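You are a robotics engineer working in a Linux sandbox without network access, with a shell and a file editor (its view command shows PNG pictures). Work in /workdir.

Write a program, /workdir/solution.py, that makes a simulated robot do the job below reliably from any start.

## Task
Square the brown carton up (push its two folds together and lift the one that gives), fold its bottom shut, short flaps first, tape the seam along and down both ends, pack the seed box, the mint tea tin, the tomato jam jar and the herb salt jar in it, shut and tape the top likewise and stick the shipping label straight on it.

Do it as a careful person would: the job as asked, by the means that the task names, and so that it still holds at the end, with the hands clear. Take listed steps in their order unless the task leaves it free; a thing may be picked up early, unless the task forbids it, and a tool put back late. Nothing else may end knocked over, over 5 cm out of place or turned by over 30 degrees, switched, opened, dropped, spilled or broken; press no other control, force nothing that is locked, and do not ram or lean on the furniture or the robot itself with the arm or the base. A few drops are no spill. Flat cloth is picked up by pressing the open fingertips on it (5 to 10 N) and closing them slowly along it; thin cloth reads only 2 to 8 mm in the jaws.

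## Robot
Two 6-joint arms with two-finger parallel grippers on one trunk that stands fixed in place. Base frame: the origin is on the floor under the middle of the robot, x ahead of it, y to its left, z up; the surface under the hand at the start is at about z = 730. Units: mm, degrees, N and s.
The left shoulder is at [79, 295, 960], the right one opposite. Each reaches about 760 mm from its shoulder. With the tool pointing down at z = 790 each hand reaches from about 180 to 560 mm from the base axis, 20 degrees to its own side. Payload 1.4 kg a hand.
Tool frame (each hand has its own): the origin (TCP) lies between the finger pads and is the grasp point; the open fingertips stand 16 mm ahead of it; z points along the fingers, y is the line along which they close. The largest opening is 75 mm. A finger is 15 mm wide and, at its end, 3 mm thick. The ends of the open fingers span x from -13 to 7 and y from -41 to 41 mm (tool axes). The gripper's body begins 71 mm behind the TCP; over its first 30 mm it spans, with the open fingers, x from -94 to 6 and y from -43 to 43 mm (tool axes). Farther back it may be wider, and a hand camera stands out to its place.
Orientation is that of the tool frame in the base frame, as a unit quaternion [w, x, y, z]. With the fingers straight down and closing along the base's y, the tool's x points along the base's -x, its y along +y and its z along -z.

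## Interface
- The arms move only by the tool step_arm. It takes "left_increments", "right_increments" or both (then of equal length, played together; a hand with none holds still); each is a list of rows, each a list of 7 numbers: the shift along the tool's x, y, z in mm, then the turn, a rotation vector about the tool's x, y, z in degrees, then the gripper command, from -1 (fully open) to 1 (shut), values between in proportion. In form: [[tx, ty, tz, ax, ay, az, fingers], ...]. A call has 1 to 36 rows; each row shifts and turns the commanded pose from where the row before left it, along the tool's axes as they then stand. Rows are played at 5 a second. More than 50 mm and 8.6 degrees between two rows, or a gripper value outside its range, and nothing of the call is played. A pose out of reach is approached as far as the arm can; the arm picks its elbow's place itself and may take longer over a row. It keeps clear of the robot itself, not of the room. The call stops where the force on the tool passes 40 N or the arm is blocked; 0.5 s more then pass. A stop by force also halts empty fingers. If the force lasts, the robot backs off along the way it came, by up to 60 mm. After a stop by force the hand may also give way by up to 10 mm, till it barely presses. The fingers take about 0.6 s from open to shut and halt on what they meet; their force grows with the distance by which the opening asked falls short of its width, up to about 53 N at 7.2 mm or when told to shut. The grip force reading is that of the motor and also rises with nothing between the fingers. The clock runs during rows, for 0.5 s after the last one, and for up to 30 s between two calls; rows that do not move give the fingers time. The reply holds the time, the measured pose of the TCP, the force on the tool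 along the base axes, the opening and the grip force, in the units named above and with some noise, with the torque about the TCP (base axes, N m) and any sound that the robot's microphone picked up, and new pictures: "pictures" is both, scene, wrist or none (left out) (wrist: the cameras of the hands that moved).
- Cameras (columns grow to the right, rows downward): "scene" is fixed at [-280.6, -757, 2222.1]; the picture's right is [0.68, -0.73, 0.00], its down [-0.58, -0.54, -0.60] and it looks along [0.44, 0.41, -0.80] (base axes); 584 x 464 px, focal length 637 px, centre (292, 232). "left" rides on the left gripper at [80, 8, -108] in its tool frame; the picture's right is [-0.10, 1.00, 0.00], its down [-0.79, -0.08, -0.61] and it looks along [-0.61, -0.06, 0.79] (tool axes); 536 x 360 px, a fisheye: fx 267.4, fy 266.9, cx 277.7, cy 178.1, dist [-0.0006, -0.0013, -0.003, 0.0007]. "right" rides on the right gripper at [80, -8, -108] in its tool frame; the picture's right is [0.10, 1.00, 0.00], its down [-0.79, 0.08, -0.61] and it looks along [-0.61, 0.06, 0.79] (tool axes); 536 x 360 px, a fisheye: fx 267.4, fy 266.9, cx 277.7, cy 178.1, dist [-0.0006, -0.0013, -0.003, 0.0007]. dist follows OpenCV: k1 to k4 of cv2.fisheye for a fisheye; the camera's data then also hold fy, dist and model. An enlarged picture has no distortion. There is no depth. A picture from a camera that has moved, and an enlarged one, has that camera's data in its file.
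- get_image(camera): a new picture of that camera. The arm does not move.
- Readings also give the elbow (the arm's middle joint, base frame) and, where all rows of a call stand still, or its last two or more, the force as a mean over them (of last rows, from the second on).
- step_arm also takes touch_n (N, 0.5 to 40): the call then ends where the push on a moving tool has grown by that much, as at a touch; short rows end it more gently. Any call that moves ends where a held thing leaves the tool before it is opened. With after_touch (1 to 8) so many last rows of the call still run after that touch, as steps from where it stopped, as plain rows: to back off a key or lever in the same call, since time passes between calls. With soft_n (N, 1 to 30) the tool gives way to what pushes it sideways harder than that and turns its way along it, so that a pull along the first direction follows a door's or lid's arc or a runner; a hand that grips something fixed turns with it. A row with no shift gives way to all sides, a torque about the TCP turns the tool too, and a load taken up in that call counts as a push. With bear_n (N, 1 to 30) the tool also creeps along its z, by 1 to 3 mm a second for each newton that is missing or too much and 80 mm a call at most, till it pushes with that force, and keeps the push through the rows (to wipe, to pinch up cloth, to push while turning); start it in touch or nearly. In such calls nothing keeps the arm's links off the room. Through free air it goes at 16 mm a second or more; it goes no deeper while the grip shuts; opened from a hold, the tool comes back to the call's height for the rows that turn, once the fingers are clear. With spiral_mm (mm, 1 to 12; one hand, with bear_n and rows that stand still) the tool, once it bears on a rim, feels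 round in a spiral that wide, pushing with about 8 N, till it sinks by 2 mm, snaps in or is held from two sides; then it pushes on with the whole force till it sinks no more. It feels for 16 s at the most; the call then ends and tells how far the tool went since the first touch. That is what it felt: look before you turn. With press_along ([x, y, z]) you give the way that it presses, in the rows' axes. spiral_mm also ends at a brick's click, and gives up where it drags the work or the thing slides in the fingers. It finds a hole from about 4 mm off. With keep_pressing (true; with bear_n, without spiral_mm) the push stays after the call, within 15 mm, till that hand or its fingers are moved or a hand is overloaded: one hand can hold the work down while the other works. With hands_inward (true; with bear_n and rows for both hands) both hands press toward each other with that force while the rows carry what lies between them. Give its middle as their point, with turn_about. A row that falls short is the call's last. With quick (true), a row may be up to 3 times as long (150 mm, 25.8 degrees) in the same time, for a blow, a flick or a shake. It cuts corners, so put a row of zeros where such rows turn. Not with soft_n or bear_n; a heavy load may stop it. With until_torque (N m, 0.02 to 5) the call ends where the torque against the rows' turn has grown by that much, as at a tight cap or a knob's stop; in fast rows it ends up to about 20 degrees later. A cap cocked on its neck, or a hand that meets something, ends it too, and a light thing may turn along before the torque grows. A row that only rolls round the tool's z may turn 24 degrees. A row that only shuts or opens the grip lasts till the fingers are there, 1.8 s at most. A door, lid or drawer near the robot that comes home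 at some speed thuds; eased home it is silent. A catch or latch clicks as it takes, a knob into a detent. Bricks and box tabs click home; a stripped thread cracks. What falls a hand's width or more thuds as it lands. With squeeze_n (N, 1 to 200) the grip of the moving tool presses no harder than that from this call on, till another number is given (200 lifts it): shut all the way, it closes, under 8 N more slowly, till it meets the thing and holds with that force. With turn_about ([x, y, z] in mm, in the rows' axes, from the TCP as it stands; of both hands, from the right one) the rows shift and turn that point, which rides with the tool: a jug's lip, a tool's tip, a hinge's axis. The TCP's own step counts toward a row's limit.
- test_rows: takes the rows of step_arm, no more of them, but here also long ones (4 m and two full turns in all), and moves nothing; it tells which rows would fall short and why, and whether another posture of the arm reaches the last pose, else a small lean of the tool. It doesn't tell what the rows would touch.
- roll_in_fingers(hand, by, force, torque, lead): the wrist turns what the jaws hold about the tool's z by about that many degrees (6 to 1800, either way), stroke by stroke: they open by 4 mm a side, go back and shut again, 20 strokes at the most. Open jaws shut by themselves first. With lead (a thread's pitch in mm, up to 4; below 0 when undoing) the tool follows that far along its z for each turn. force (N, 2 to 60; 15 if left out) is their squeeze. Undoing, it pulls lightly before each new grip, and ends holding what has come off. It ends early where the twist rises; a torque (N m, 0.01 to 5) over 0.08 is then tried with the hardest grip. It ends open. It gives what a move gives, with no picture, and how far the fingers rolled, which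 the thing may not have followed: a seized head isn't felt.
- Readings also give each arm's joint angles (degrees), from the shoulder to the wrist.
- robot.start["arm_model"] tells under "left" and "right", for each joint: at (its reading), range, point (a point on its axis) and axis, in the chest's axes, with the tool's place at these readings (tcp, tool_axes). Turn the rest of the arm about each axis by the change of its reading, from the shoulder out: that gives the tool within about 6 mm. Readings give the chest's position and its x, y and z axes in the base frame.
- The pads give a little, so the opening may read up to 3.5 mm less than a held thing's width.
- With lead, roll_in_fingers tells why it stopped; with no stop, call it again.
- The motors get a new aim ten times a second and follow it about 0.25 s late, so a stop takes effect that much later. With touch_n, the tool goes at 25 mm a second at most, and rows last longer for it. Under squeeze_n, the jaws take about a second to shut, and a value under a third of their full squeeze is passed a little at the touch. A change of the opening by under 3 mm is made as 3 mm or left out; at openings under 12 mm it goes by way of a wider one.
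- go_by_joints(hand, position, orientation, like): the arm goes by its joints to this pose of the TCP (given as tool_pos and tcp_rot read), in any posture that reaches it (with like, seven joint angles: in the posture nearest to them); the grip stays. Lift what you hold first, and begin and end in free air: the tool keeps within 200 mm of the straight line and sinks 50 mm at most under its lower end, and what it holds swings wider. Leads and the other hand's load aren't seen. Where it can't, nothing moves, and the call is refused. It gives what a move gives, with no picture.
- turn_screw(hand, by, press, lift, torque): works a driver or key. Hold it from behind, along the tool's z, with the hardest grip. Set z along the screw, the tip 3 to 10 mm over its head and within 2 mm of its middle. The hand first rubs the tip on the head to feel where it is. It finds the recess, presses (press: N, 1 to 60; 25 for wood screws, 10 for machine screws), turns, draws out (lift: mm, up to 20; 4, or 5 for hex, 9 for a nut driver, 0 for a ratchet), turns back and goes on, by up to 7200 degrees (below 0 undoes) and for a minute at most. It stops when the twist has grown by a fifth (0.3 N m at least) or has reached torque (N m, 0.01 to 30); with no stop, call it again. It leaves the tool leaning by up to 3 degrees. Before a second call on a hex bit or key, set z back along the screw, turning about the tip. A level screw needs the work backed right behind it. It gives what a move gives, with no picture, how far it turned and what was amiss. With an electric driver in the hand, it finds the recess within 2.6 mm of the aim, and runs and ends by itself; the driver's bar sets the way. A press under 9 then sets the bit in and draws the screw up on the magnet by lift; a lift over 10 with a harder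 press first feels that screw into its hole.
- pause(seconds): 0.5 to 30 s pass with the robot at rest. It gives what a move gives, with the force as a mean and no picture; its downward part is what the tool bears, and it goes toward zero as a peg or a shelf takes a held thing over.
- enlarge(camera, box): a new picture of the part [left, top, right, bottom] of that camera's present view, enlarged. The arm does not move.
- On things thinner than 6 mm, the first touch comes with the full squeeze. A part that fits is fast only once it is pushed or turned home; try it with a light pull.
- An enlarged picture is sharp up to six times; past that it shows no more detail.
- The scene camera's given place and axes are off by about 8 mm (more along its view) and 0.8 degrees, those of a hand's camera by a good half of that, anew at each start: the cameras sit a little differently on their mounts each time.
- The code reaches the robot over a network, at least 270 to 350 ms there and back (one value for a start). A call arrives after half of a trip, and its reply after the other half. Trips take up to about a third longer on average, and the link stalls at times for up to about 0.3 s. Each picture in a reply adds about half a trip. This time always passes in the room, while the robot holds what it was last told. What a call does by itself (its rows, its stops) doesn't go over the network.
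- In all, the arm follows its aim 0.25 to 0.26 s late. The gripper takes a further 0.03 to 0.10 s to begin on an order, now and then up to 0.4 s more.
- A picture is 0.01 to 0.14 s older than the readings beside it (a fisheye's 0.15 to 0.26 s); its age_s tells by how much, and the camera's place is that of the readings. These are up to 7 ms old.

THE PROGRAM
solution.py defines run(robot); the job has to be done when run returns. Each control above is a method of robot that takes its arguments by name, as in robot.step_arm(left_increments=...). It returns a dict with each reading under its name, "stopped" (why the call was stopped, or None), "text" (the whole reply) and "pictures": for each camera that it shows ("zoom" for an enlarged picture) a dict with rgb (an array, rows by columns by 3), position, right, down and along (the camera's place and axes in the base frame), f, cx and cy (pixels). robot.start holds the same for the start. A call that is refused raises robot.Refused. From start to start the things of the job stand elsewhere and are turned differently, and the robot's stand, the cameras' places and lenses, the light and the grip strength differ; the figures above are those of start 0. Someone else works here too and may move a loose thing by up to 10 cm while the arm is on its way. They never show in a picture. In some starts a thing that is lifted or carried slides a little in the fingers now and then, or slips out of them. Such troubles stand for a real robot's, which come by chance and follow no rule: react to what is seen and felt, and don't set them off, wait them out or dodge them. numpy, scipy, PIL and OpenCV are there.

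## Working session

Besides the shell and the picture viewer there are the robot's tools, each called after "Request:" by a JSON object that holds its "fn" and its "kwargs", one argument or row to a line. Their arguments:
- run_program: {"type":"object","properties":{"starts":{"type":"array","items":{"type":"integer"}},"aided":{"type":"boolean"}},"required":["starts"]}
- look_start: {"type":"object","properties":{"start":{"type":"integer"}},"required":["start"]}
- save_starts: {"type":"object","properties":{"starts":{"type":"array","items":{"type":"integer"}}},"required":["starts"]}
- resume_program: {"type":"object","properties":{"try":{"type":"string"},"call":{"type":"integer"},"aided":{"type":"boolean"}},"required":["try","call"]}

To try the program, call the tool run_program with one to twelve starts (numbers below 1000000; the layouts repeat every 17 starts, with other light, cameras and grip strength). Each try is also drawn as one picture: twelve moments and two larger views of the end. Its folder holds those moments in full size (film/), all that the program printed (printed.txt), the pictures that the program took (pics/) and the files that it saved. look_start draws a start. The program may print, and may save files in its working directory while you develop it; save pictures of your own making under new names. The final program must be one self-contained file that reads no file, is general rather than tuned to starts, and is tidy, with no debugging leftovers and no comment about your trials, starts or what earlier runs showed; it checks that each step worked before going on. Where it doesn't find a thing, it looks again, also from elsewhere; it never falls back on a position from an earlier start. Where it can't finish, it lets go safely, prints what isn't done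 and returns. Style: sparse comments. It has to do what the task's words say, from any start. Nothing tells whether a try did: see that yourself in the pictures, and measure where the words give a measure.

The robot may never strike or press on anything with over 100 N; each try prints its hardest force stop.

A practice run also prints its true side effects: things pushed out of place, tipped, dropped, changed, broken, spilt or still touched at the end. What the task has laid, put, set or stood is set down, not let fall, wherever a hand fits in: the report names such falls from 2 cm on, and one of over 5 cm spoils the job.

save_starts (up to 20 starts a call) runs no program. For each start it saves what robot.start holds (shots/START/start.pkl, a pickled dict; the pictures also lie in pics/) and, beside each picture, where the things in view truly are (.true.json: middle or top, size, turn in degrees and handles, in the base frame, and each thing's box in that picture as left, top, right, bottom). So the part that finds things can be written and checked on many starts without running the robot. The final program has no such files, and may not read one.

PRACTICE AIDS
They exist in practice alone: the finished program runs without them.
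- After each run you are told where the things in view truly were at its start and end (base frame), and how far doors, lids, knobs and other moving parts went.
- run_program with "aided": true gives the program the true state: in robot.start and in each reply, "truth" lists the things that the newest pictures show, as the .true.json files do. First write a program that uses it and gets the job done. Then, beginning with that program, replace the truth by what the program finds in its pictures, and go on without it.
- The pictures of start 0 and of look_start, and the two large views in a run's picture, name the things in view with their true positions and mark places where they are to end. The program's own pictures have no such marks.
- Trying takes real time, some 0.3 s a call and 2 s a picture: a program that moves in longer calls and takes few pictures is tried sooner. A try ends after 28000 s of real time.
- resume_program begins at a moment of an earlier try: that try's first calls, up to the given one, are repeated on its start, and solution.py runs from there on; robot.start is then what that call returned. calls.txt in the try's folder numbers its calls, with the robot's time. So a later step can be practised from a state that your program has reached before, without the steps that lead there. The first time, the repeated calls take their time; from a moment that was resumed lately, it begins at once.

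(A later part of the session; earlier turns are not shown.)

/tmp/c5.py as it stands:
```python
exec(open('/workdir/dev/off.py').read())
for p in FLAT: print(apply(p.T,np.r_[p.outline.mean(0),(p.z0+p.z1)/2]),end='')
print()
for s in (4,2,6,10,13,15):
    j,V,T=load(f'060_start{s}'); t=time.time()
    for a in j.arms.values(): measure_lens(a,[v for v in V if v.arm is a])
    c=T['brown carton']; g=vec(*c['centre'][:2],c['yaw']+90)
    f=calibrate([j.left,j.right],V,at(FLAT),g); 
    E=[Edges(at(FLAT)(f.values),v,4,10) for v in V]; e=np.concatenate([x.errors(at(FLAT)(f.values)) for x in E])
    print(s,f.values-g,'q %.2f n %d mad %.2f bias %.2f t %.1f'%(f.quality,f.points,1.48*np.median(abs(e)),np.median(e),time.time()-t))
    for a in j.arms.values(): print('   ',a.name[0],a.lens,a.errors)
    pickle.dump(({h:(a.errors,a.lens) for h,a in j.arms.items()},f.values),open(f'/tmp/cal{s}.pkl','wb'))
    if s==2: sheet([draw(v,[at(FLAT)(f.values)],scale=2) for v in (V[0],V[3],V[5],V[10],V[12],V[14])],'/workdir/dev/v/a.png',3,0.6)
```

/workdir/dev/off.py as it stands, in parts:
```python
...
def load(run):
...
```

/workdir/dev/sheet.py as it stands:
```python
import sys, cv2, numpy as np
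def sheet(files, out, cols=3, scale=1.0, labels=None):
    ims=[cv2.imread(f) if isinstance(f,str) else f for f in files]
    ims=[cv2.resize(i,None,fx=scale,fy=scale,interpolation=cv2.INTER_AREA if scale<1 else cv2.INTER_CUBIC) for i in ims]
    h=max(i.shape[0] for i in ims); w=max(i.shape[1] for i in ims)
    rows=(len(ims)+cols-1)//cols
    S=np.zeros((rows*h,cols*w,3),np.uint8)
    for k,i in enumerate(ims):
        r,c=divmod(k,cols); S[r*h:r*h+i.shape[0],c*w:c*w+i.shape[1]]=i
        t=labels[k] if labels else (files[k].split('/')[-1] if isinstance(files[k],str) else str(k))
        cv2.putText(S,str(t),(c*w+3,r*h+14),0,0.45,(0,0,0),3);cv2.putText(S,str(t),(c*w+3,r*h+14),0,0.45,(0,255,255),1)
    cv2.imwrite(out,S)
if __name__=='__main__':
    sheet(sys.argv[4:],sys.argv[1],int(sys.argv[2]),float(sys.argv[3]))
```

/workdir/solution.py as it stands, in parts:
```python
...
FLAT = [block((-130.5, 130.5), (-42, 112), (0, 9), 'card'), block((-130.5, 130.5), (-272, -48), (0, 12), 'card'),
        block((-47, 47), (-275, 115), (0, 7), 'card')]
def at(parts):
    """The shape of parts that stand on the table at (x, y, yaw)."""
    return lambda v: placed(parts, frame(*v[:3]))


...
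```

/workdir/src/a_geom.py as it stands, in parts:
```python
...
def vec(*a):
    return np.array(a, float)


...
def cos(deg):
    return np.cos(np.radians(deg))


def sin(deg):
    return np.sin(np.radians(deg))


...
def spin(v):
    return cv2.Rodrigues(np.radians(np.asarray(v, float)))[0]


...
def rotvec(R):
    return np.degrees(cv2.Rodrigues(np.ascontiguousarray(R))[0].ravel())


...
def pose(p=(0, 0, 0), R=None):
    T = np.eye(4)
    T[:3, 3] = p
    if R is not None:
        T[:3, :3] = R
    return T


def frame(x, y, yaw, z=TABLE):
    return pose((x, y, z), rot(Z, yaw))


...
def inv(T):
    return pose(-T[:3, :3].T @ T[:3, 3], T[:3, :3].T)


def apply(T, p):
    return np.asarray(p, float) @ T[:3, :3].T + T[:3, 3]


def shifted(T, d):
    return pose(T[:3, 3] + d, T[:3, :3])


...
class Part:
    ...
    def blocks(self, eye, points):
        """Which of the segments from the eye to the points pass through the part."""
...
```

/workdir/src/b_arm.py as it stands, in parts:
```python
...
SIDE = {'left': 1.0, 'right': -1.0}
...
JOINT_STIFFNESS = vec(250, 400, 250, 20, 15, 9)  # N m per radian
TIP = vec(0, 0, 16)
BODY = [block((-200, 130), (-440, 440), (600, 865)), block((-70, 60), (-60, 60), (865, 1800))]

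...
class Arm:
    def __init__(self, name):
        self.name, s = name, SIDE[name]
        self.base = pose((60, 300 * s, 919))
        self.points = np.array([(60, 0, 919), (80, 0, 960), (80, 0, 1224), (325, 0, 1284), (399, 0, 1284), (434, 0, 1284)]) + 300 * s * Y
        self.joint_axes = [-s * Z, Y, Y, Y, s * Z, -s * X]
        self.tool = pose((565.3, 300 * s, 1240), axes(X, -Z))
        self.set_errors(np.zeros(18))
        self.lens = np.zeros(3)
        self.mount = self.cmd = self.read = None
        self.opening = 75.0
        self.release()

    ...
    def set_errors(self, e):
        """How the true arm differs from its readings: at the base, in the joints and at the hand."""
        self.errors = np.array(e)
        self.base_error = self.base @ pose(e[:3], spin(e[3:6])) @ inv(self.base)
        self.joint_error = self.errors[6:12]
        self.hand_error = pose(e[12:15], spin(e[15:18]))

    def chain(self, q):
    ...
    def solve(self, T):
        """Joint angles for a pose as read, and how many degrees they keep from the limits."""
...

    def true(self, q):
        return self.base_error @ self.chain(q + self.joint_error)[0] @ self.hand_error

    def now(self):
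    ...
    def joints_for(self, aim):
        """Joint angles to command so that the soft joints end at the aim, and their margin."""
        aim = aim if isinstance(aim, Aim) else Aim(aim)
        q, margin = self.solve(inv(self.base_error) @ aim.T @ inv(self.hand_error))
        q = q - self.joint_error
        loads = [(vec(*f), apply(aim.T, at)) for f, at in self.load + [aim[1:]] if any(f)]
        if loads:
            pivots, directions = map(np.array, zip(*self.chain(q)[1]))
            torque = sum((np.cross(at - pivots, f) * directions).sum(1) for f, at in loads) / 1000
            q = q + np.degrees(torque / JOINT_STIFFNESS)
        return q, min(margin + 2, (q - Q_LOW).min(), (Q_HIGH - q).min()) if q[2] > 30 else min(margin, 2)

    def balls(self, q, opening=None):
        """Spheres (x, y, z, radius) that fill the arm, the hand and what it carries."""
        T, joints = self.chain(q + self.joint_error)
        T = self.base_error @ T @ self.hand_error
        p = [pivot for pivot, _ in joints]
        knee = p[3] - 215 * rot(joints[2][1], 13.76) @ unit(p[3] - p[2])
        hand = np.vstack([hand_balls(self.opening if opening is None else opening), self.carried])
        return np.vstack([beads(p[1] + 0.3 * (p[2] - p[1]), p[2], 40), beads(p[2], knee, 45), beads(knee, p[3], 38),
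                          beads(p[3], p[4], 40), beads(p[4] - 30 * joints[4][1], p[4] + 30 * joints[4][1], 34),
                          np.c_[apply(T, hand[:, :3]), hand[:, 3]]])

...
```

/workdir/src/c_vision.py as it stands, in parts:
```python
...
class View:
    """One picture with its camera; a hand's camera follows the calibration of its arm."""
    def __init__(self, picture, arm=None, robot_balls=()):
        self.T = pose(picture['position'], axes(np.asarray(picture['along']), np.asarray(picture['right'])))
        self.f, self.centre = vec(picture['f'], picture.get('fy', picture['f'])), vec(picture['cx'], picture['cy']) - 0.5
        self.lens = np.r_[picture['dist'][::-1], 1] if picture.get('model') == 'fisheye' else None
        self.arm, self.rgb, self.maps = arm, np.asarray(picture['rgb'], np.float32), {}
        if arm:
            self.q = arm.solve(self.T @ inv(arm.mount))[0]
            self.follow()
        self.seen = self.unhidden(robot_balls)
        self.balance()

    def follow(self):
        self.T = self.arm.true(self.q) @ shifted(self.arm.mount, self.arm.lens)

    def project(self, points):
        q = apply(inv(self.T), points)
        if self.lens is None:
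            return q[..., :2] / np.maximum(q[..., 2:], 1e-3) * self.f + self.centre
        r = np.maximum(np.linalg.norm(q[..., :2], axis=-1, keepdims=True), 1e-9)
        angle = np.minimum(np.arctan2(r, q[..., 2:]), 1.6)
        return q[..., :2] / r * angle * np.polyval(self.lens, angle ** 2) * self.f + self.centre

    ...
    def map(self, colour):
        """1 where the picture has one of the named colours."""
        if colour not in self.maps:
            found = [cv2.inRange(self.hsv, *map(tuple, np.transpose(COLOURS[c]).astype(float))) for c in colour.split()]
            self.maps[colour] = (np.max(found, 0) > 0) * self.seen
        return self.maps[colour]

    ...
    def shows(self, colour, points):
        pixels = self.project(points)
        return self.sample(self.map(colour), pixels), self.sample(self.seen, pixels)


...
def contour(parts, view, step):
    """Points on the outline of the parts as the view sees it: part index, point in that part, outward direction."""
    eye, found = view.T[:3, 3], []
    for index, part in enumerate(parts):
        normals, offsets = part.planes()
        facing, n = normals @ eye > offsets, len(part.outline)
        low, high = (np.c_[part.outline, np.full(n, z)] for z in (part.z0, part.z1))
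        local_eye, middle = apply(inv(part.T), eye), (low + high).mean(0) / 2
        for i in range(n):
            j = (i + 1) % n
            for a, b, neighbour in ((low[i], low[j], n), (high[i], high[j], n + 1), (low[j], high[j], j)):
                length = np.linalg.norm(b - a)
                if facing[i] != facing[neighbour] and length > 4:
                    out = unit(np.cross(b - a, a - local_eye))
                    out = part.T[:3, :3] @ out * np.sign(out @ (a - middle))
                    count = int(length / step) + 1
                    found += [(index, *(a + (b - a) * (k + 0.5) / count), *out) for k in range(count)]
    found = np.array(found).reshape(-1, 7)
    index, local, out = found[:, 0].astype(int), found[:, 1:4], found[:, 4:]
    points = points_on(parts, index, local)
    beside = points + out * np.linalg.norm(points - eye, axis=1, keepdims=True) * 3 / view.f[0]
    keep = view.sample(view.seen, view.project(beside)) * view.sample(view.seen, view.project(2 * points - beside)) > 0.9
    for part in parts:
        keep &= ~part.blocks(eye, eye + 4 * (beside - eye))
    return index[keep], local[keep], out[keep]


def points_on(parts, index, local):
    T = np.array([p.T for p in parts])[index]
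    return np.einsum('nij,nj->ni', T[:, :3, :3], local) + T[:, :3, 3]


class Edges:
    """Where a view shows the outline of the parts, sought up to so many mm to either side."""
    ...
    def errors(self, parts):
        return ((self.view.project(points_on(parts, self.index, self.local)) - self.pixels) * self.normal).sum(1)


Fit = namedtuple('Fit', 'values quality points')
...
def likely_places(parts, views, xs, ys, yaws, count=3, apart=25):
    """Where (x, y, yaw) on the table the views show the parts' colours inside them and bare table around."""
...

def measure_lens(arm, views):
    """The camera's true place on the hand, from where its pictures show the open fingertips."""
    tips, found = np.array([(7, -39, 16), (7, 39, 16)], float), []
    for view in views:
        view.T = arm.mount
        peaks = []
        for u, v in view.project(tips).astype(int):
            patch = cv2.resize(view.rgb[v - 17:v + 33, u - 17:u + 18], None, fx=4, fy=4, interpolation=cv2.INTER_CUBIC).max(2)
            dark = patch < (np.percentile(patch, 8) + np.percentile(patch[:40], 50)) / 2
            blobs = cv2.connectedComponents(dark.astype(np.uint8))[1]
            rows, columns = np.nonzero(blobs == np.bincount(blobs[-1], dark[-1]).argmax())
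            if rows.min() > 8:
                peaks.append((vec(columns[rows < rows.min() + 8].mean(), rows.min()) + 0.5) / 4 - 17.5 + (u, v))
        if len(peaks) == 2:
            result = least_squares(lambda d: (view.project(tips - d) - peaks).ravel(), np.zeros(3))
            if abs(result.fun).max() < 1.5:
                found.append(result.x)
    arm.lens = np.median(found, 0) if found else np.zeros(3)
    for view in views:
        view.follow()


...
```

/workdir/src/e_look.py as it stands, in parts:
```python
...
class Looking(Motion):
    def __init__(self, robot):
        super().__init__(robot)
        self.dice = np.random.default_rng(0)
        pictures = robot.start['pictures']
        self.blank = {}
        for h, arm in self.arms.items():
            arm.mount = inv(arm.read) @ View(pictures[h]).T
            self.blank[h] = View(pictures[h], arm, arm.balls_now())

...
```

```bash
cd /workdir; python3 - <<'E'
p='src/c_vision.py'; s=open(p).read()
s=s.replace("""    for part in parts:
        keep &= ~part.blocks(eye, eye + 4 * (beside - eye))
""","""    for part, ray in itertools.product(parts, (beside - eye, points + 0.2 * out - eye)):
        keep &= ~part.blocks(eye, eye + 4 * ray)
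""")
open(p,'w').write(s)
E
python3 /tmp/c5.py; python3 /tmp/c6.py
```

```text
[-0.   0.   1.7][-90.5   0.    1.8][90.5  0.   1.7][ 0.  35.1  8. ][-87.   35.1   8. ][87.  35.1  8. ][   0.  -159.9   10.8][ -90.5 -159.9   10.8][  90.5 -159.9   10.8][  -0.  -195.     4.5][ -87.  -195.     4.5][  87.  -195.     4.5]
4 [-2.5 -2.5 -0.9] q 0.93 n 1585 mad 0.71 bias -0.09 t 4.5
    l [4.6 2.5 0.2] [-0.4 -0.  -0.3 -0.5 -1.2 -0.1  1.2  2.1 -0.2 -2.3  1.2  0.3  0.2 -1.4 -4.9 -0.6 -0.4 -1.9]
    r [ 6.9  4.2 -5.5] [ 0.4  0.   0.7  0.1 -0.4 -0.1 -0.7  0.9  0.4 -0.2  0.   0.4 -0.7  2.2 -4.9 -0.  -0.1  3.4]
2 [ 2.5 14.4  2.2] q 0.94 n 1784 mad 0.65 bias -0.10 t 4.7
    l [ 4.8  4.4 -4.3] [ 0.4 -0.9 -0.  -0.1 -0.4  0.1 -2.1  0.6  0.9  2.1 -0.2  0.3 -0.5 -2.3 -3.6  0.1  0.2 -2.2]
    r [ 0.3 -4.7 -2.5] [-0.4  0.9 -0.4  0.1 -0.7  0.1  1.9  1.2 -0.7 -1.6  0.4 -0.3 -1.4 -1.  -3.   0.1 -0.2 -1.8]
6 [ 5.  -5.6 -0.1] q 0.86 n 1641 mad 0.70 bias -0.13 t 6.4
    l [-3.8  3.4  1.7] [-0.3  0.6 -2.5 -1.2 -1.5 -0.1  0.6  2.7 -0.9 -2.4  0.5  0.3 -3.  -1.6 -3.6  0.  -0.6 -1.5]
    r [-4.4 -3.3  1.2] [ 0.3 -0.6  7.9  0.1 -1.  -0.1 -0.4  1.3  2.2 -4.   0.1 -0.1 -1.4  1.1 -4.7  0.2 -0.2 -1. ]
10 [0.7 6.6 1.4] q 0.94 n 1803 mad 0.78 bias -0.13 t 5.1
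    l [5.4 0.4 2.9] [ 0.4 -0.1 -4.  -1.3 -2.3  0.1 -1.6  3.4  0.4  2.3 -1.4  0.  -4.   0.6 -3.8 -0.1  0.2 -0.2]
    r [-11.1  -1.7  10.9] [-0.4  0.1 -5.5  0.4 -0.6  0.1  1.9 -0.   0.4 -1.8  2.4  0.3 -1.9  0.8 -7.   0.3  0.1  1.4]
13 [-0.2  4.9  0.3] q 0.75 n 1259 mad 0.64 bias -0.10 t 4.6
    l [ 7.5 -3.8 -1.3] [-0.2 -5.2 -6.7 -0.5 -1.3 -0.1  0.3  1.4 -0.3  0.9  2.3 -0.4 -1.6  4.4 -5.  -0.1 -0.1  4.3]
    r [ 1.3  2.4 -2.4] [ 0.2  5.2  4.6 -0.5 -1.  -0.1 -0.2  1.1  1.9 -2.9 -1.8 -0.1 -1.1 -0.3 -6.1  0.3 -0.1 -0.3]
15 [-1.9  3.6  0.6] q 0.89 n 1738 mad 0.62 bias -0.04 t 5.3
    l [-6.3  3.1  9.7] [ 0.3 -1.1 -9.2 -0.2 -1.3  0.1 -0.3  1.4 -0.7  2.1  0.4 -0.1 -0.  -0.3 -6.2 -0.5 -0.1  0.5]
    r [-1.  -1.9  2.4] [-0.3  1.1 -0.9 -0.2 -0.6  0.1  1.   0.1  0.8 -1.5  1.9  0.4 -0.2  2.9 -2.5  0.  -0.4  2.8]
mad 0.2604141754012544
0 y+ low 441 px -0.26 mm -0.29 mad 0.32
1 x- low 1448 px 0.06 mm 0.08 mad 0.35
1 x- top 309 px -0.11 mm -0.16 mad 0.30
1 y+ low 271 px 0.22 mm 0.27 mad 0.37
2 x+ low 286 px 0.07 mm 0.08 mad 0.33
2 x+ top 330 px -0.03 mm -0.03 mad 0.18
2 y+ low 266 px 0.20 mm 0.24 mad 0.32
3 y+ top 802 px -0.15 mm -0.23 mad 0.25
4 x- top 213 px 0.08 mm 0.12 mad 0.16
4 y+ top 432 px 0.08 mm 0.13 mad 0.29
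5 x+ top 1458 px 0.03 mm 0.05 mad 0.14
5 y+ top 624 px 0.20 mm 0.35 mad 0.27
6 y- top 1049 px -0.02 mm -0.03 mad 0.21
7 x- low 1068 px -0.26 mm -0.39 mad 0.94
7 x- top 993 px -0.04 mm -0.06 mad 0.19
7 y- top 806 px -0.01 mm -0.02 mad 0.21
8 x+ low 250 px -0.09 mm -0.13 mad 0.46
8 x+ top 2715 px -0.06 mm -0.11 mad 0.16
8 y- top 835 px 0.17 mm 0.31 mad 0.28
10 x- low 344 px -0.17 mm -0.23 mad 0.99
11 y- low 83 px 0.19 mm 0.27 mad 0.45
```

```bash
cd /workdir; cat > /tmp/c7.py <<'E'
exec(open('/workdir/dev/off.py').read())
OUT={}
for s in (4,2,6,10,13,15):
    j,V,T=load(f'060_start{s}'); cal,g=pickle.load(open(f'/tmp/cal{s}.pkl','rb'))
    for h,a in j.arms.items(): a.set_errors(cal[h][0]); a.lens=cal[h][1]
    parts=at(FLAT)(g); rows=[]; prev={}
    for v in V:
        v.follow(); T0=v.T.copy(); x=np.zeros(6)
        for r in (8,4,3):
            e=Edges(parts,v,r,6)
            def f(x):
                v.T=T0@pose(x[:3],spin(x[3:])); return np.r_[e.errors(parts),x/vec(40,40,40,10,10,10)]
            R=least_squares(f,x,loss='cauchy',f_scale=.4); x=R.x; f(x)
        if len(e.index)>100:
            J=R.jac[:-6]; rows.append((v.arm.name,v.q,inv(frame(*g))@v.T,np.linalg.cholesky(J.T@J/len(J)+1e-9*np.eye(6)).T,np.sign(v.q-prev.get(v.arm.name,v.q))))
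        prev[v.arm.name]=v.q
    c=T['brown carton']
    OUT[s]=dict(rows=rows,g=vec(*c['centre'][:2],c['yaw']+90),mount={h:a.mount for h,a in j.arms.items()},lens={h:a.lens for h,a in j.arms.items()})
pickle.dump(OUT,open('/tmp/poses.pkl','wb'))
E
cat > /tmp/c8.py <<'E'
exec(open('/workdir/dev/off.py').read())
np.set_printoptions(precision=2)
O=pickle.load(open('/tmp/poses.pkl','rb')); A={h:Arm(h) for h in SIDE}
def feats(h,q):
    T,J=A[h].chain(q); P=[J[2][0],J[3][0],apply(T,(-44,0,-110)),apply(T,(56,0,-110)),apply(T,(-44,0,-10))]
    P=np.array(P); t=np.array([np.cross(P-p,-Z)@a for p,a in J])/1000   # joint x mass
    t[:,3]-=t[:,2]; t[:,4]-=t[:,2]; t[2:,0]=0; t[3:,1]=0
    return t
def run(name,grav=0,back=0,scale=0,base=0,uselens=0,tool=0,show=0):
    # linearised
    keys=[]; idx=lambda k:(keys.index(k) if k in keys else (keys.append(k) or len(keys)-1))
    rowsA=[]; b=[]; prior={}; meas=[]
    X0={}
    for it in range(3):
        rowsA=[];b=[]
        val=lambda k:X0.get(k,0.)
        for s,o in O.items():
            for h,q,Tc,L,sg in o['rows']:
                t=feats(h,q); ks={}
                def model(val):
                    dq=np.array([val((s,h,'q',i)) for i in range(6)])
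                    if grav==1: dq=dq+np.array([sum(val(('g',i,m))*t[i,m] for m in range(5) if abs(t[i,m])>1e-9) for i in range(6)])
                    if grav==2: dq=dq+np.array([val(('g',i))*t[i,2] if i else 0 for i in range(6)])
                    if grav==3: dq=dq+np.array([(val(('g',i))+val((s,h,'g',i)))*t[i,2] if i else 0 for i in range(6)])
                    if back==1: dq=dq+np.array([val(('b',i))*sg[i] for i in range(6)])
                    if back==2: dq=dq+np.array([val(('b',i))*np.sign(t[i,2]) for i in range(6)])
                    if scale==1: dq=dq+np.array([val((s,h,'s',i))*(q[i]-(20,10,90,40,90,0)[i])/57 for i in range(6)])
                    if scale==2: dq=dq+np.array([val((s,h,'s',i))*sin(q[i])+val((s,h,'s',i+6))*cos(q[i]) for i in range(6)])
                    T=A[h].chain(q+dq)[0]
                    if base: e=np.array([val((s,h,'B',i)) for i in range(6)]); T=A[h].base@pose(e[:3],spin(e[3:]))@inv(A[h].base)@T
                    if tool: T=T@pose([val(('t',i)) for i in range(3)])
                    m=np.array([val((s,h,'m',i)) for i in range(6)])
                    T=T@shifted(o['mount'][h],m[:3])@pose(R=spin(m[3:]))
                    D=inv(Tc)@inv(frame(*(o['g']+[val((s,'c',i)) for i in range(3)])))@T
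                    return L@np.r_[D[:3,3],rotvec(D[:3,:3])]/0.2*2.5
                used=[]; r0=model(lambda k:(used.append(k),val(k))[1])
                Jr={idx(k):(model(lambda kk:val(kk)+0.01*(kk==k))-r0)/0.01 for k in set(used)}
                rowsA.append(Jr); b.append(r0)
        M=np.zeros((6*len(b),len(keys)))
        for n,Jr in enumerate(rowsA):
            for k,v in Jr.items(): M[6*n:6*n+6,k]=v
        def sd(k):
            if k[0]=='g': return 20
            if k[0]=='b': return 1
            if k[0]=='t': return 10
            if k[1]=='c': return .3
            if k[2]=='m': return (5 if not uselens else 1.5) if k[3]<3 else .5
            return dict(q=2,s=1,g=2,B=3 if k[3]<3 else .7)[k[2]]
        mu=np.array([O[k[0]]['lens'][k[1]][k[3]] if uselens and len(k)==4 and k[2]=='m' and k[3]<3 else 0 for k in keys])
        W=1/np.array([sd(k) for k in keys]); x=np.array([val(k) for k in keys]); r=np.concatenate(b)
        x=x+np.linalg.lstsq(np.vstack([M,np.diag(W)]),-np.r_[r,(x-mu)*W],rcond=None)[0]; X0=dict(zip(keys,x))
    e=np.linalg.norm(np.array(b),axis=1)*0.2/2.5
    print(name,'rms px %.2f med %.2f prior %.0f'%(np.sqrt((e**2).mean()),np.median(e),(((x-mu)*W)**2).sum()),{k:round(v,2) for k,v in sorted((k,v) for k,v in X0.items() if k[0] in('g','b','t'))})
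    if show:
        for s in O:
            for h in SIDE: print(s,h[0],'q',vec(*[X0[s,h,'q',i] for i in range(6)]),'m',vec(*[X0[s,h,'m',i] for i in range(6)]),O[s]['lens'][h],*[vec(*[X0[k] for k in sorted(k for k in X0 if k[:3]==(s,h,c))]) for c in 'sBg'])
for a in sys.argv[1:]: eval(f'run("{a}",{a})')
E
python3 /tmp/c7.py; (python3 /tmp/c8.py grav=0 grav=1 grav=2,show=1 > /tmp/o1 &  python3 /tmp/c8.py grav=2,back=1 grav=2,scale=1 grav=2,base=1 grav=2,back=2 > /tmp/o2; wait); cat /tmp/o1 /tmp/o2 | sed 's/np.float64//g'
```

```text
grav=0 rms px 0.65 med 0.60 prior 764 {}
grav=1 rms px 0.56 med 0.49 prior 713 {('g', 1, 0): (6.84), ('g', 1, 1): (4.89), ('g', 1, 2): (-9.07), ('g', 1, 3): (-1.81), ('g', 1, 4): (21.81), ('g', 2, 1): (-10.84), ('g', 2, 2): (13.44), ('g', 2, 3): (4.73), ('g', 2, 4): (-25.8), ('g', 3, 2): (0.36), ('g', 3, 3): (-2.14), ('g', 3, 4): (5.92), ('g', 4, 2): (0.32), ('g', 4, 3): (3.62), ('g', 4, 4): (0.56), ('g', 5, 3): (0.3)}
grav=2,show=1 rms px 0.59 med 0.52 prior 772 {('g', 1): (2.4), ('g', 2): (-4.12), ('g', 3): (7.79), ('g', 4): (3.98), ('g', 5): (-0.0)}
4 l q [ 1.18 -1.26  2.09 -2.75  1.41  1.43] m [ 4.26  1.86 -0.88 -0.21  0.49  0.22] [4.57 2.48 0.24] [] [] []
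4 r q [-1.01 -0.45  0.45  1.13 -0.04  3.51] m [ 6.02  5.44 -5.23 -0.22 -0.03  0.09] [ 6.86  4.19 -5.48] [] [] []
2 l q [-1.76 -1.3   2.2   1.5  -0.74  1.62] m [ 0.37  5.16 -3.81  0.61  0.01 -0.26] [ 4.83  4.41 -4.31] [] [] []
2 r q [ 0.97 -1.24  1.23 -1.43  0.38 -2.  ] m [ 1.18 -4.65 -4.07 -0.39 -0.07 -0.09] [ 0.33 -4.67 -2.45] [] [] []
6 l q [ 0.4  -1.44  1.27 -2.04  0.2   1.87] m [-5.53 -0.95  1.92 -0.65  0.47  0.24] [-3.82  3.36  1.67] [] [] []
6 r q [-0.01 -1.26  1.48 -1.23  0.15 -1.22] m [-2.59 -0.85 -0.23 -0.53 -0.44 -0.41] [-4.4  -3.32  1.19] [] [] []
10 l q [-1.48 -0.21  2.04  1.72 -0.89 -0.2 ] m [ 0.2  -0.58  1.63  0.14  0.43  0.36] [5.39 0.43 2.87] [] [] []
10 r q [ 1.64 -1.4   2.3  -2.22  2.39  1.6 ] m [-10.24  -2.36   7.3   -0.32  -0.19   0.06] [-11.14  -1.75  10.91] [] [] []
13 l q [ 0.89 -0.92  1.85 -0.57  2.44 -4.43] m [ 6.5  -4.07 -0.3  -0.35  0.02  0.49] [ 7.51 -3.78 -1.26] [] [] []
13 r q [-0.57 -1.27  2.34 -1.21 -1.88 -0.19] m [ 0.49  6.81 -7.5  -0.06 -0.62 -0.69] [ 1.34  2.38 -2.38] [] [] []
15 l q [-0.46 -0.76  1.52  0.88  0.43 -1.04] m [-6.22  1.64 10.74 -0.23  0.35  0.3 ] [-6.28  3.14  9.67] [] [] []
15 r q [ 1.18 -2.07  2.24 -1.18  1.79  2.87] m [-3.44 -1.68  1.62 -0.   -0.39 -0.03] [-0.97 -1.92  2.41] [] [] []
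grav=2,back=1 rms px 0.52 med 0.46 prior 572 {('b', 0): (-0.16), ('b', 1): (-0.12), ('b', 2): (-0.02), ('b', 3): (-0.01), ('b', 4): (-0.1), ('b', 5): (0.03), ('g', 1): (2.42), ('g', 2): (-1.85), ('g', 3): (3.68), ('g', 4): (3.11), ('g', 5): (0.0)}
grav=2,scale=1 rms px 0.41 med 0.36 prior 222 {('g', 1): (1.63), ('g', 2): (0.69), ('g', 3): (1.84), ('g', 4): (39.6), ('g', 5): (-0.0)}
grav=2,base=1 rms px 0.36 med 0.32 prior 250 {('g', 1): (2.24), ('g', 2): (-1.54), ('g', 3): (6.35), ('g', 4): (14.89), ('g', 5): (-0.0)}
grav=2,back=2 rms px 0.59 med 0.52 prior 754 {('b', 0): (0.0), ('b', 1): (-0.84), ('b', 2): (1.35), ('b', 3): (0.02), ('b', 4): (-0.0), ('b', 5): (-0.06), ('g', 1): (2.38), ('g', 2): (-4.23), ('g', 3): (7.53), ('g', 4): (3.9), ('g', 5): (-0.0)}
```

```bash
cd /workdir; (python3 /tmp/c8.py grav=2,base=1,back=1,show=1  grav=0,base=1,back=1 > /tmp/o1 &  python3 /tmp/c8.py grav=2,back=1,scale=1,base=1,show=1 grav=1,base=1,back=1 > /tmp/o2; wait); cat /tmp/o1 /tmp/o2 | sed 's/np.float64//g'
```

```text
grav=2,base=1,back=1,show=1 rms px 0.32 med 0.27 prior 218 {('b', 0): (-0.11), ('b', 1): (-0.07), ('b', 2): (-0.02), ('b', 3): (-0.02), ('b', 4): (-0.07), ('b', 5): (-0.01), ('g', 1): (2.12), ('g', 2): (-0.03), ('g', 3): (3.91), ('g', 4): (13.18), ('g', 5): (0.0)}
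4 l q [ 0.58 -0.31  0.73 -2.72  0.9   1.89] m [ 3.5   2.17  0.39 -0.06  0.47  0.16] [4.57 2.48 0.24] [] [-4.32  0.77 -0.8  -0.07 -1.24 -0.07] []
4 r q [-0.28  0.48 -1.28  1.61  0.08  3.39] m [ 6.23  4.65 -4.15 -0.28  0.04  0.16] [ 6.86  4.19 -5.48] [] [ 1.31 -2.29 -3.08  0.37 -0.82 -0.03] []
2 l q [-0.42  0.13  0.55  2.31 -0.08  2.37] m [ 3.31  3.58 -6.74  0.39  0.06 -0.23] [ 4.83  4.41 -4.31] [] [10.42 -1.24 -2.74 -0.77 -0.93  0.05] []
2 r q [ 0.55  0.11 -0.52 -1.4   0.28 -2.06] m [-0.78 -4.53 -2.1  -0.22 -0.02 -0.06] [ 0.33 -4.67 -2.45] [] [-6.52 -3.72 -0.36  0.2  -0.93  0.07] []
6 l q [ 0.4   0.52 -0.77 -2.07  0.17  1.61] m [-7.43  2.05  0.89 -0.38  0.22 -0.02] [-3.82  3.36  1.67] [] [-6.98  5.72 -6.91 -0.72 -1.46 -0.05] []
6 r q [-0.13  0.64  0.9  -2.28  0.17 -1.22] m [-5.5   0.09 -1.12  0.05 -0.46 -0.45] [-4.4  -3.32  1.19] [] [-3.45  1.57  0.61  0.76 -1.68 -0.02] []
10 l q [-0.81  0.39  0.63  2.76 -1.41  0.21] m [ 2.75 -0.21  2.99 -0.2   0.28  0.21] [5.39 0.43 2.87] [] [ 8.62 -3.26 -4.62 -0.31 -1.46  0.1 ] []
10 r q [ 1.04 -0.01  1.06 -2.66  2.41  1.48] m [-12.42  -2.15   9.22  -0.09  -0.26  -0.  ] [-11.14  -1.75  10.91] [] [-3.33 -0.72  1.09  0.37 -1.15  0.13] []
13 l q [ 0.67 -0.07 -0.07  0.74  2.17 -4.33] m [ 5.81 -3.07 -3.07  0.01  0.01  0.44] [ 7.51 -3.78 -1.26] [] [ 2.94 -7.09 -5.97 -0.5  -1.09 -0.08] []
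13 r q [-0.49  0.35  1.46 -2.18 -1.84 -0.24] m [-1.89  4.81 -2.07  0.1  -0.24 -0.33] [ 1.34  2.38 -2.38] [] [-1.72 -2.85  6.47 -0.13 -1.1  -0.06] []
15 l q [-0.06  0.18 -0.23  1.93  0.27 -0.75] m [-7.58  1.3   6.29  0.12  0.41  0.33] [-6.28  3.14  9.67] [] [  5.36  -1.78 -10.59  -0.7   -1.4    0.01] []
15 r q [ 0.99 -1.   -0.44 -0.02  1.52  3.19] m [-4.77 -0.68  4.35  0.01 -0.49 -0.1 ] [-0.97 -1.92  2.41] [] [-3.29 -4.09 -2.57 -0.26 -0.59  0.12] []
grav=0,base=1,back=1 rms px 0.37 med 0.32 prior 238 {('b', 0): (-0.15), ('b', 1): (-0.05), ('b', 2): (-0.06), ('b', 3): (-0.07), ('b', 4): (-0.12), ('b', 5): (0.0)}
grav=2,back=1,scale=1,base=1,show=1 rms px 0.24 med 0.22 prior 248 {('b', 0): (-0.09), ('b', 1): (-0.05), ('b', 2): (0.02), ('b', 3): (0.0), ('b', 4): (-0.07), ('b', 5): (-0.02), ('g', 1): (-0.82), ('g', 2): (3.46), ('g', 3): (2.14), ('g', 4): (35.2), ('g', 5): (0.0)}
4 l q [ 0.69  0.45  0.04 -2.64  0.81  2.01] m [ 3.45  1.94 -0.51 -0.08  0.49  0.17] [4.57 2.48 0.24] [-0.08  0.69  0.1   0.14  1.    0.04] [-2.46  0.22 -2.45 -0.04 -1.36 -0.08] []
4 r q [-0.04  0.83 -3.09  3.88  0.11  3.77] m [ 4.64  5.68 -2.56 -0.14  0.2   0.29] [ 6.86  4.19 -5.48] [ 0.07  0.06 -1.13 -0.41  0.78 -0.07] [  1.49  -3.79 -11.13   0.11  -1.12  -0.01] []
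2 l q [-0.42  2.   -1.51  2.56 -0.08  2.17] m [ 3.63  3.66 -7.93  0.34  0.08 -0.2 ] [ 4.83  4.41 -4.31] [-0.22  0.2  -0.01 -0.08  1.3  -0.  ] [ 8.05 -0.67 -1.45 -0.55 -0.7   0.05] []
2 r q [ 0.46  1.23 -1.24 -1.85  0.17 -1.97] m [-0.12 -3.9  -1.88 -0.36 -0.08 -0.11] [ 0.33 -4.67 -2.45] [-0.27  0.41 -0.15 -0.01  1.06  0.02] [-7.4  -3.56  2.1   0.09 -0.8   0.06] []
6 l q [ 0.82  2.29 -2.66 -2.09  0.21  1.48] m [-7.23  1.91 -0.97 -0.41  0.22 -0.01] [-3.82  3.36  1.67] [-1.18  0.6   0.3   0.24  0.5  -0.02] [-8.98  7.25 -4.81 -0.63 -1.08 -0.1 ] []
6 r q [-0.15  1.14  1.46 -3.52  0.18 -1.34] m [-3.7  -1.51 -3.47 -0.09 -0.49 -0.44] [-4.4  -3.32  1.19] [-0.12 -0.23 -0.9  -0.29  1.47 -0.11] [-1.54  3.4   4.77  0.62 -1.06 -0.02] []
10 l q [-0.39  1.29 -0.97  3.06 -1.73  0.4 ] m [ 3.18 -0.75  5.09 -0.25  0.32  0.24] [5.39 0.43 2.87] [-0.74  0.31 -0.12 -0.19  0.29 -0.1 ] [ 8.08 -0.59 -3.88  0.3  -1.49  0.05] []
10 r q [ 0.96  1.15  0.51 -3.01  2.45  1.51] m [-11.44  -2.02  10.26  -0.02  -0.26  -0.01] [-11.14  -1.75  10.91] [-0.6   0.14 -0.61 -0.64  1.36 -0.2 ] [-5.17 -1.29  4.29  0.39 -1.11  0.12] []
13 l q [ 1.18  0.51 -1.17  1.03  1.93 -4.23] m [ 5.7  -2.03 -1.26  0.05 -0.06  0.36] [ 7.51 -3.78 -1.26] [-0.95  0.66  0.1  -0.03  0.03 -0.05] [ 3.31 -6.5  -4.61 -0.12 -1.04 -0.14] []
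13 r q [-0.76  0.77 -1.22  0.3  -1.78 -0.57] m [-2.    5.3  -0.42  0.14 -0.27 -0.39] [ 1.34  2.38 -2.38] [-0.2   1.25  0.36 -0.92  1.   -0.17] [-1.69 -1.38  0.5  -0.06 -0.84 -0.09] []
15 l q [ 0.08  2.33 -2.29  1.84  0.17 -0.61] m [-6.79  1.84  6.53 -0.06  0.33  0.24] [-6.28  3.14  9.67] [-0.27  0.14  0.15  0.15  0.98 -0.09] [ 2.62  1.34 -6.07 -0.17 -1.41 -0.01] []
15 r q [ 1.   -0.44  0.04 -0.62  1.28  3.12] m [-4.96 -0.48  3.82 -0.08 -0.81 -0.36] [-0.97 -1.92  2.41] [-0.    1.1  -0.29 -0.76  0.88  0.13] [-1.13 -2.65  0.35 -0.18 -0.51  0.12] []
grav=1,base=1,back=1 rms px 0.31 med 0.27 prior 230 {('b', 0): (-0.1), ('b', 1): (-0.08), ('b', 2): (-0.01), ('b', 3): (-0.01), ('b', 4): (-0.06), ('b', 5): (0.0), ('g', 1, 0): (2.78), ('g', 1, 1): (2.19), ('g', 1, 2): (-2.8), ('g', 1, 3): (-0.87), ('g', 1, 4): (4.53), ('g', 2, 1): (-11.91), ('g', 2, 2): (14.72), ('g', 2, 3): (2.8), ('g', 2, 4): (-20.44), ('g', 3, 2): (-1.72), ('g', 3, 3): (-2.25), ('g', 3, 4): (10.02), ('g', 4, 2): (3.24), ('g', 4, 3): (0.2), ('g', 4, 4): (5.76), ('g', 5, 3): (0.67)}
```

```bash
cd /workdir; python3 - <<'E'
p='src/b_arm.py'; s=open(p).read()
s=s.replace("""TIP = vec(0, 0, 16)
""","""SAG = vec(0, 2.1, 0, 3.9, 13, 0)  # degrees that the readings miss, per metre of the hand's lever
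TIP = vec(0, 0, 16)
""")
s=s.replace("""        self.set_errors(np.zeros(18))
        self.lens = np.zeros(3)
        self.mount = self.cmd = self.read = None
""","""        self.mount, self.cmd, self.read = pose(), None, None
        self.set_errors(np.zeros(18))
""")
s=s.replace('''at the base, in the joints and at the hand."""''','''at the base, in the joints and at the camera."""''')
s=s.replace("""        self.base_error = self.base @ pose(e[:3], spin(e[3:6])) @ inv(self.base)
""","""        self.base_error = self.base @ pose(e[:3], spin(e[3:6] - Y)) @ inv(self.base)
""")
s=s.replace("""        self.hand_error = pose(e[12:15], spin(e[15:18]))
""","""        self.camera = shifted(self.mount, e[12:15]) @ pose(R=spin(e[15:18]))
""")
s=s.replace("""    def true(self, q):
        return self.base_error @ self.chain(q + self.joint_error)[0] @ self.hand_error
""","""    def torques(self, q, loads):
        T, joints = self.chain(q)
        pivots, directions = map(np.array, zip(*joints))
        return sum((np.cross(apply(T, at) - pivots, f) * directions).sum(1) for f, at in loads) / 1000

    def sag(self, q):
        return SAG * self.torques(q, [(-Z, (-44, 0, -110))])

    def true(self, q, sag=None):
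        return self.base_error @ self.chain(q + self.joint_error + (self.sag(q) if sag is None else sag))[0]
""")
s=s.replace("""        q, margin = self.solve(inv(self.base_error) @ aim.T @ inv(self.hand_error))
        q = q - self.joint_error
        loads = [(vec(*f), apply(aim.T, at)) for f, at in self.load + [aim[1:]] if any(f)]
        if loads:
            pivots, directions = map(np.array, zip(*self.chain(q)[1]))
            torque = sum((np.cross(at - pivots, f) * directions).sum(1) for f, at in loads) / 1000
            q = q + np.degrees(torque / JOINT_STIFFNESS)
""","""        q, margin = self.solve(inv(self.base_error) @ aim.T)
        loads = [(f, at) for f, at in self.load + [aim[1:]] if any(f)]
        q = q - self.joint_error - self.sag(q) + (np.degrees(self.torques(q, loads) / JOINT_STIFFNESS) if loads else 0)
""")
s=s.replace("""        T, joints = self.chain(q + self.joint_error)
        T = self.base_error @ T @ self.hand_error
        p = [pivot for pivot, _ in joints]
""","""        T, joints = self.true(q), self.chain(q + self.joint_error)[1]
        p = [pivot for pivot, _ in joints]
""")
open(p,'w').write(s)
p='src/c_vision.py'; s=open(p).read()
s=s.replace("""            self.q = arm.solve(self.T @ inv(arm.mount))[0]
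""","""            self.q = arm.solve(self.T @ inv(arm.mount))[0]
            self.sag = arm.sag(self.q)
""")
s=s.replace("self.T = self.arm.true(self.q) @ shifted(self.arm.mount, self.arm.lens)","self.T = self.arm.true(self.q, self.sag) @ self.arm.camera")
i=s.index("def measure_lens")
s=s[:i]+'''PEAKS = np.array([(5.5, -39, 15.2), (5.5, 39, 15.2)])


def fingertips(views):
    """Where a hand's pictures show the peaks of its open fingers."""
    found = [[], []]
    for view, k in itertools.product(views, (0, 1)):
        u, v = view.project(apply(view.T @ inv(view.arm.mount), PEAKS[k])).astype(int)
        patch = cv2.resize(view.rgb[v - 26:v + 44, u - 26:u + 27], None, fx=4, fy=4, interpolation=cv2.INTER_CUBIC).max(2)
        dark = patch < (np.percentile(patch, 6) + np.percentile(patch[:40], 50)) / 2
        blobs = cv2.connectedComponents(dark.astype(np.uint8))[1]
        rows, columns = np.nonzero(blobs == np.bincount(blobs[-1], dark[-1]).argmax())
        if rows.min() > 8:
            found[k].append((vec(columns[rows < rows.min() + 8].mean(), rows.min()) + 0.5) / 4 - 26.5 + (u, v))
    return np.array([np.median(f, 0) if f else (np.nan, np.nan) for f in found])


def calibrate(arms, views, shape, guess):
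    """Find the errors of both arms, and the place of a thing of known shape, from the hands' views of it."""
    spread = np.tile(np.repeat((4, 0.5, 1.2, 2.2, 5, 0.35), 3), 2)
    own = [[v for v in views if v.arm is arm] for arm in arms]
    peaks = [fingertips(v) for v in own]

    def use(values):
        for k, arm in enumerate(arms):
            arm.set_errors(values[18 * k:18 * k + 18])
        for view in views:
            view.follow()
        return shape(values[36:])

    def misfit(values):
        parts = use(values)
        tips = [v.project(apply(v.T @ inv(v.arm.camera), PEAKS)) - p for (v, *_), p in zip(own, peaks)]
        return np.r_[np.concatenate([e.errors(parts) for e in edges]) * 0.4, np.nan_to_num(tips).ravel() * 0.6, values[:36] / spread / 2]

    values = np.r_[np.zeros(36), guess]
    for reach in (45, 25, 12, 6, 4, 3):
        parts = use(values)
        edges = [Edges(parts, view, reach, 10) for view in views]
        values = least_squares(misfit, values, loss='soft_l1', f_scale=max(reach / 25, 0.25), max_nfev=6).x
    parts = use(values)
    close = sum((abs(e.errors(parts)) < 2).sum() for e in edges)
    return Fit(values[36:], close / max(sum(e.tried for e in edges), 1), close)


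'''
open(p,'w').write(s)
p='src/e_look.py'; s=open(p).read()
s=s.replace("""            arm.mount = inv(arm.read) @ View(pictures[h]).T
""","""            arm.mount = arm.camera = inv(arm.read) @ View(pictures[h]).T
""")
open(p,'w').write(s)
E
cat > /tmp/c5.py <<'E'
exec(open('/workdir/dev/off.py').read())
for s in (4,2,6,10,13,15):
    j,V,T=load(f'060_start{s}'); t=time.time()
    c=T['brown carton']; g0=vec(*c['centre'][:2],c['yaw']+90)
    g=likely_places(FLAT,V,range(200,620,15),range(-330,80,15),range(-40,41,8))[0]
    f=calibrate([j.left,j.right],V,at(FLAT),g); 
    E=[Edges(at(FLAT)(f.values),v,4,10) for v in V]; e=np.concatenate([x.errors(at(FLAT)(f.values)) for x in E])
    print(s,g-g0,f.values-g0,'q %.2f n %d mad %.2f bias %.2f t %.1f'%(f.quality,f.points,1.48*np.median(abs(e)),np.median(e),time.time()-t))
    for a in j.arms.values():
        W=[v for v in V if v.arm is a]; print('   ',a.name[0],a.errors,(W[0].project(apply(W[0].T@inv(a.camera),PEAKS))-fingertips(W)).ravel())
    pickle.dump(({h:a.errors for h,a in j.arms.items()},f.values),open(f'/tmp/cal{s}.pkl','wb'))
E
python3 /tmp/c5.py
```

```text
4 [0. 2. 0.] [-1.6 -0.4 -0.7] q 0.95 n 1614 mad 0.53 bias -0.06 t 8.6
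    l [-1.   0.1 -7.1 -1.  -0.6 -0.1  1.   0.2  0.4 -2.   1.2  2.   4.   1.1 -1.3 -0.1  0.6  0.2] [ 0.2 -0.3 -0.6  0.3]
    r [ 1.  -0.1 -1.9  0.1  0.  -0.1 -0.4  0.4 -0.5  1.   0.   3.8  5.7  3.8 -6.1 -0.1  0.1  0.1] [ 0.  -0.  -0.2  0.2]
2 [ 1. -7. -2.] [ 0.7 13.3  2. ] q 0.95 n 1799 mad 0.53 bias -0.05 t 5.9
    l [ 1.5 -0.3 -3.9 -0.7  0.1  0.1 -1.8 -0.5  1.4  2.1 -0.2  2.6  3.2  4.6 -6.3  0.3 -0.2 -0. ] [1.1 0.2 0.1 0.5]
    r [-1.5  0.3 -0.1  0.2 -0.1  0.1  1.8  0.1 -0.1 -1.7  0.3 -2.1 -1.1 -4.4 -2.3 -0.2 -0.1 -0. ] [-0.5 -0.1  0.2  0.2]
6 [-13.   2.   0.] [ 3.4 -5.7 -0.1] q 0.86 n 1635 mad 0.63 bias -0.05 t 8.5
    l [-0.9  0.5 -3.8 -1.1 -0.3 -0.1  0.6  0.6 -0.2 -2.4  0.4  1.9 -5.9  2.7  1.9 -0.6  0.1  0.2] [-0.  -2.6  1.4 -2.6]
    r [ 0.9 -0.5  4.2  0.5 -0.4 -0.1 -0.4  0.2  1.8 -2.9  0.2 -0.5 -5.3 -2.  -1.5 -0.   0.1 -1. ] [-1.3 -1.9 -3.  -0.5]
10 [  5. -18.   0.] [-0.  -4.3  0.6] q 0.93 n 1776 mad 0.72 bias -0.11 t 5.9
    l [ 7.4 -8.7 -1.2 -0.9 -0.9  0.2 -0.9  0.8  1.5  2.1 -1.5 -0.   1.6  0.2  4.4  0.   0.2  0.1] [-2.6 -1.2  0.5 -0.6]
    r [ -2.5  -4.6  -0.    0.3  -0.2   0.3   0.9  -0.1   1.2  -2.7   2.3   0.8 -11.6  -0.5   8.1  -0.2  -0.8   0.4] [ 1.9 -0.5 -0.5 -1.5]
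13 [20.  0. -5.] [-1.1  5.9  0.3] q 0.77 n 1276 mad 0.52 bias -0.04 t 6.0
    l [-0.6 -5.5 -4.9 -0.3  0.  -0.   0.2 -0.6  0.5  0.6  2.2 -5.   6.8 -4.  -2.8 -0.2  0.4  0. ] [-0.8 -0.5 -1.7 -0.2]
    r [ 0.6  5.5  7.9 -0.4  0.1 -0.  -0.3  0.3  1.8 -2.4 -1.8 -0.4 -0.   2.8 -3.3 -0.1 -0.1 -0.2] [ 0.1 -0.2 -0.1 -0.2]
15 [-2.  8.  7.] [-1.4  4.8  0.8] q 0.88 n 1685 mad 0.56 bias -0.06 t 5.3
    l [ 1.1 -1.1 -9.8 -0.6 -0.5  0.1 -0.5 -0.1  0.1  1.9  0.3 -0.3 -6.7  1.2  6.7  0.   0.4  0.5] [ 2.9 -0.9  0.7 -0.2]
    r [-1.1  1.1 -1.1 -0.1 -0.   0.1  1.4 -0.3  0.5 -1.2  1.9  2.6 -1.9 -0.3  3.  -0.2 -0.6  0.4] [-1.2  1.7 -0.   0.4]
```

```bash
cd /workdir; cat >> dev/off.py <<'E'
def cal(s):
    j,V,T=load(f'060_start{s}'); e,g=pickle.load(open(f'/tmp/cal{s}.pkl','rb'))
    for h,a in j.arms.items(): a.set_errors(e[h])
    for v in V: v.follow()
    c=T['brown carton']; G=frame(*g)@inv(frame(*c['centre'][:2],c['yaw']+90))
    return j,V,T,g,G
def crop(v,p,r,size=220,shapes=(),around='plain'):
    u=v.project(vec(*p)); d=np.linalg.norm(v.T[:3,3]-p); k=size/2/(r*v.f[0]/d)
    im=(v.image*210).clip(0,255).astype(np.uint8)[...,::-1]
    im=cv2.warpAffine(im,np.array([[k,0,size/2-k*u[0]],[0,k,size/2-k*u[1]]]),(size,size),flags=cv2.INTER_CUBIC)
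    for parts in shapes:
        i,l,o=contour(parts,v,3)
        for q in v.project(points_on(parts,i,l)): cv2.circle(im,((q-u)*k+size/2).astype(int).tolist(),0,(255,0,255),1)
        for q in Edges(parts,v,4,6,around).pixels: cv2.circle(im,((q-u)*k+size/2).astype(int).tolist(),1,(0,255,0),-1)
    return im
def best_views(V,p,n):
    return sorted([v for v in V if v.shows('plain',vec(*p)[None])[1][0]>0.9],key=lambda v:np.linalg.norm(v.T[:3,3]-p))[:n]
E
cat > /tmp/p1.py <<'E'
exec(open('/workdir/dev/off.py').read())
I=[]
for s in (4,2,13):
    j,V,T,g,G=cal(s)
    for n,r in (('seed box',60),('mint tea tin',60),('tomato jam jar',55),('herb salt jar',55),('shipping label',110),('red tape gun',180)):
        p=apply(G,T[n]['centre']); b=best_views(V,p,2)
        I+=[crop(v,p,r) for v in (b*2)[:2]] if b else [np.zeros((220,220,3),np.uint8)]*2
sheet(I,'/workdir/dev/v/a.png',6,1)
E
python3 /tmp/p1.py
```

```text
(no output)
```

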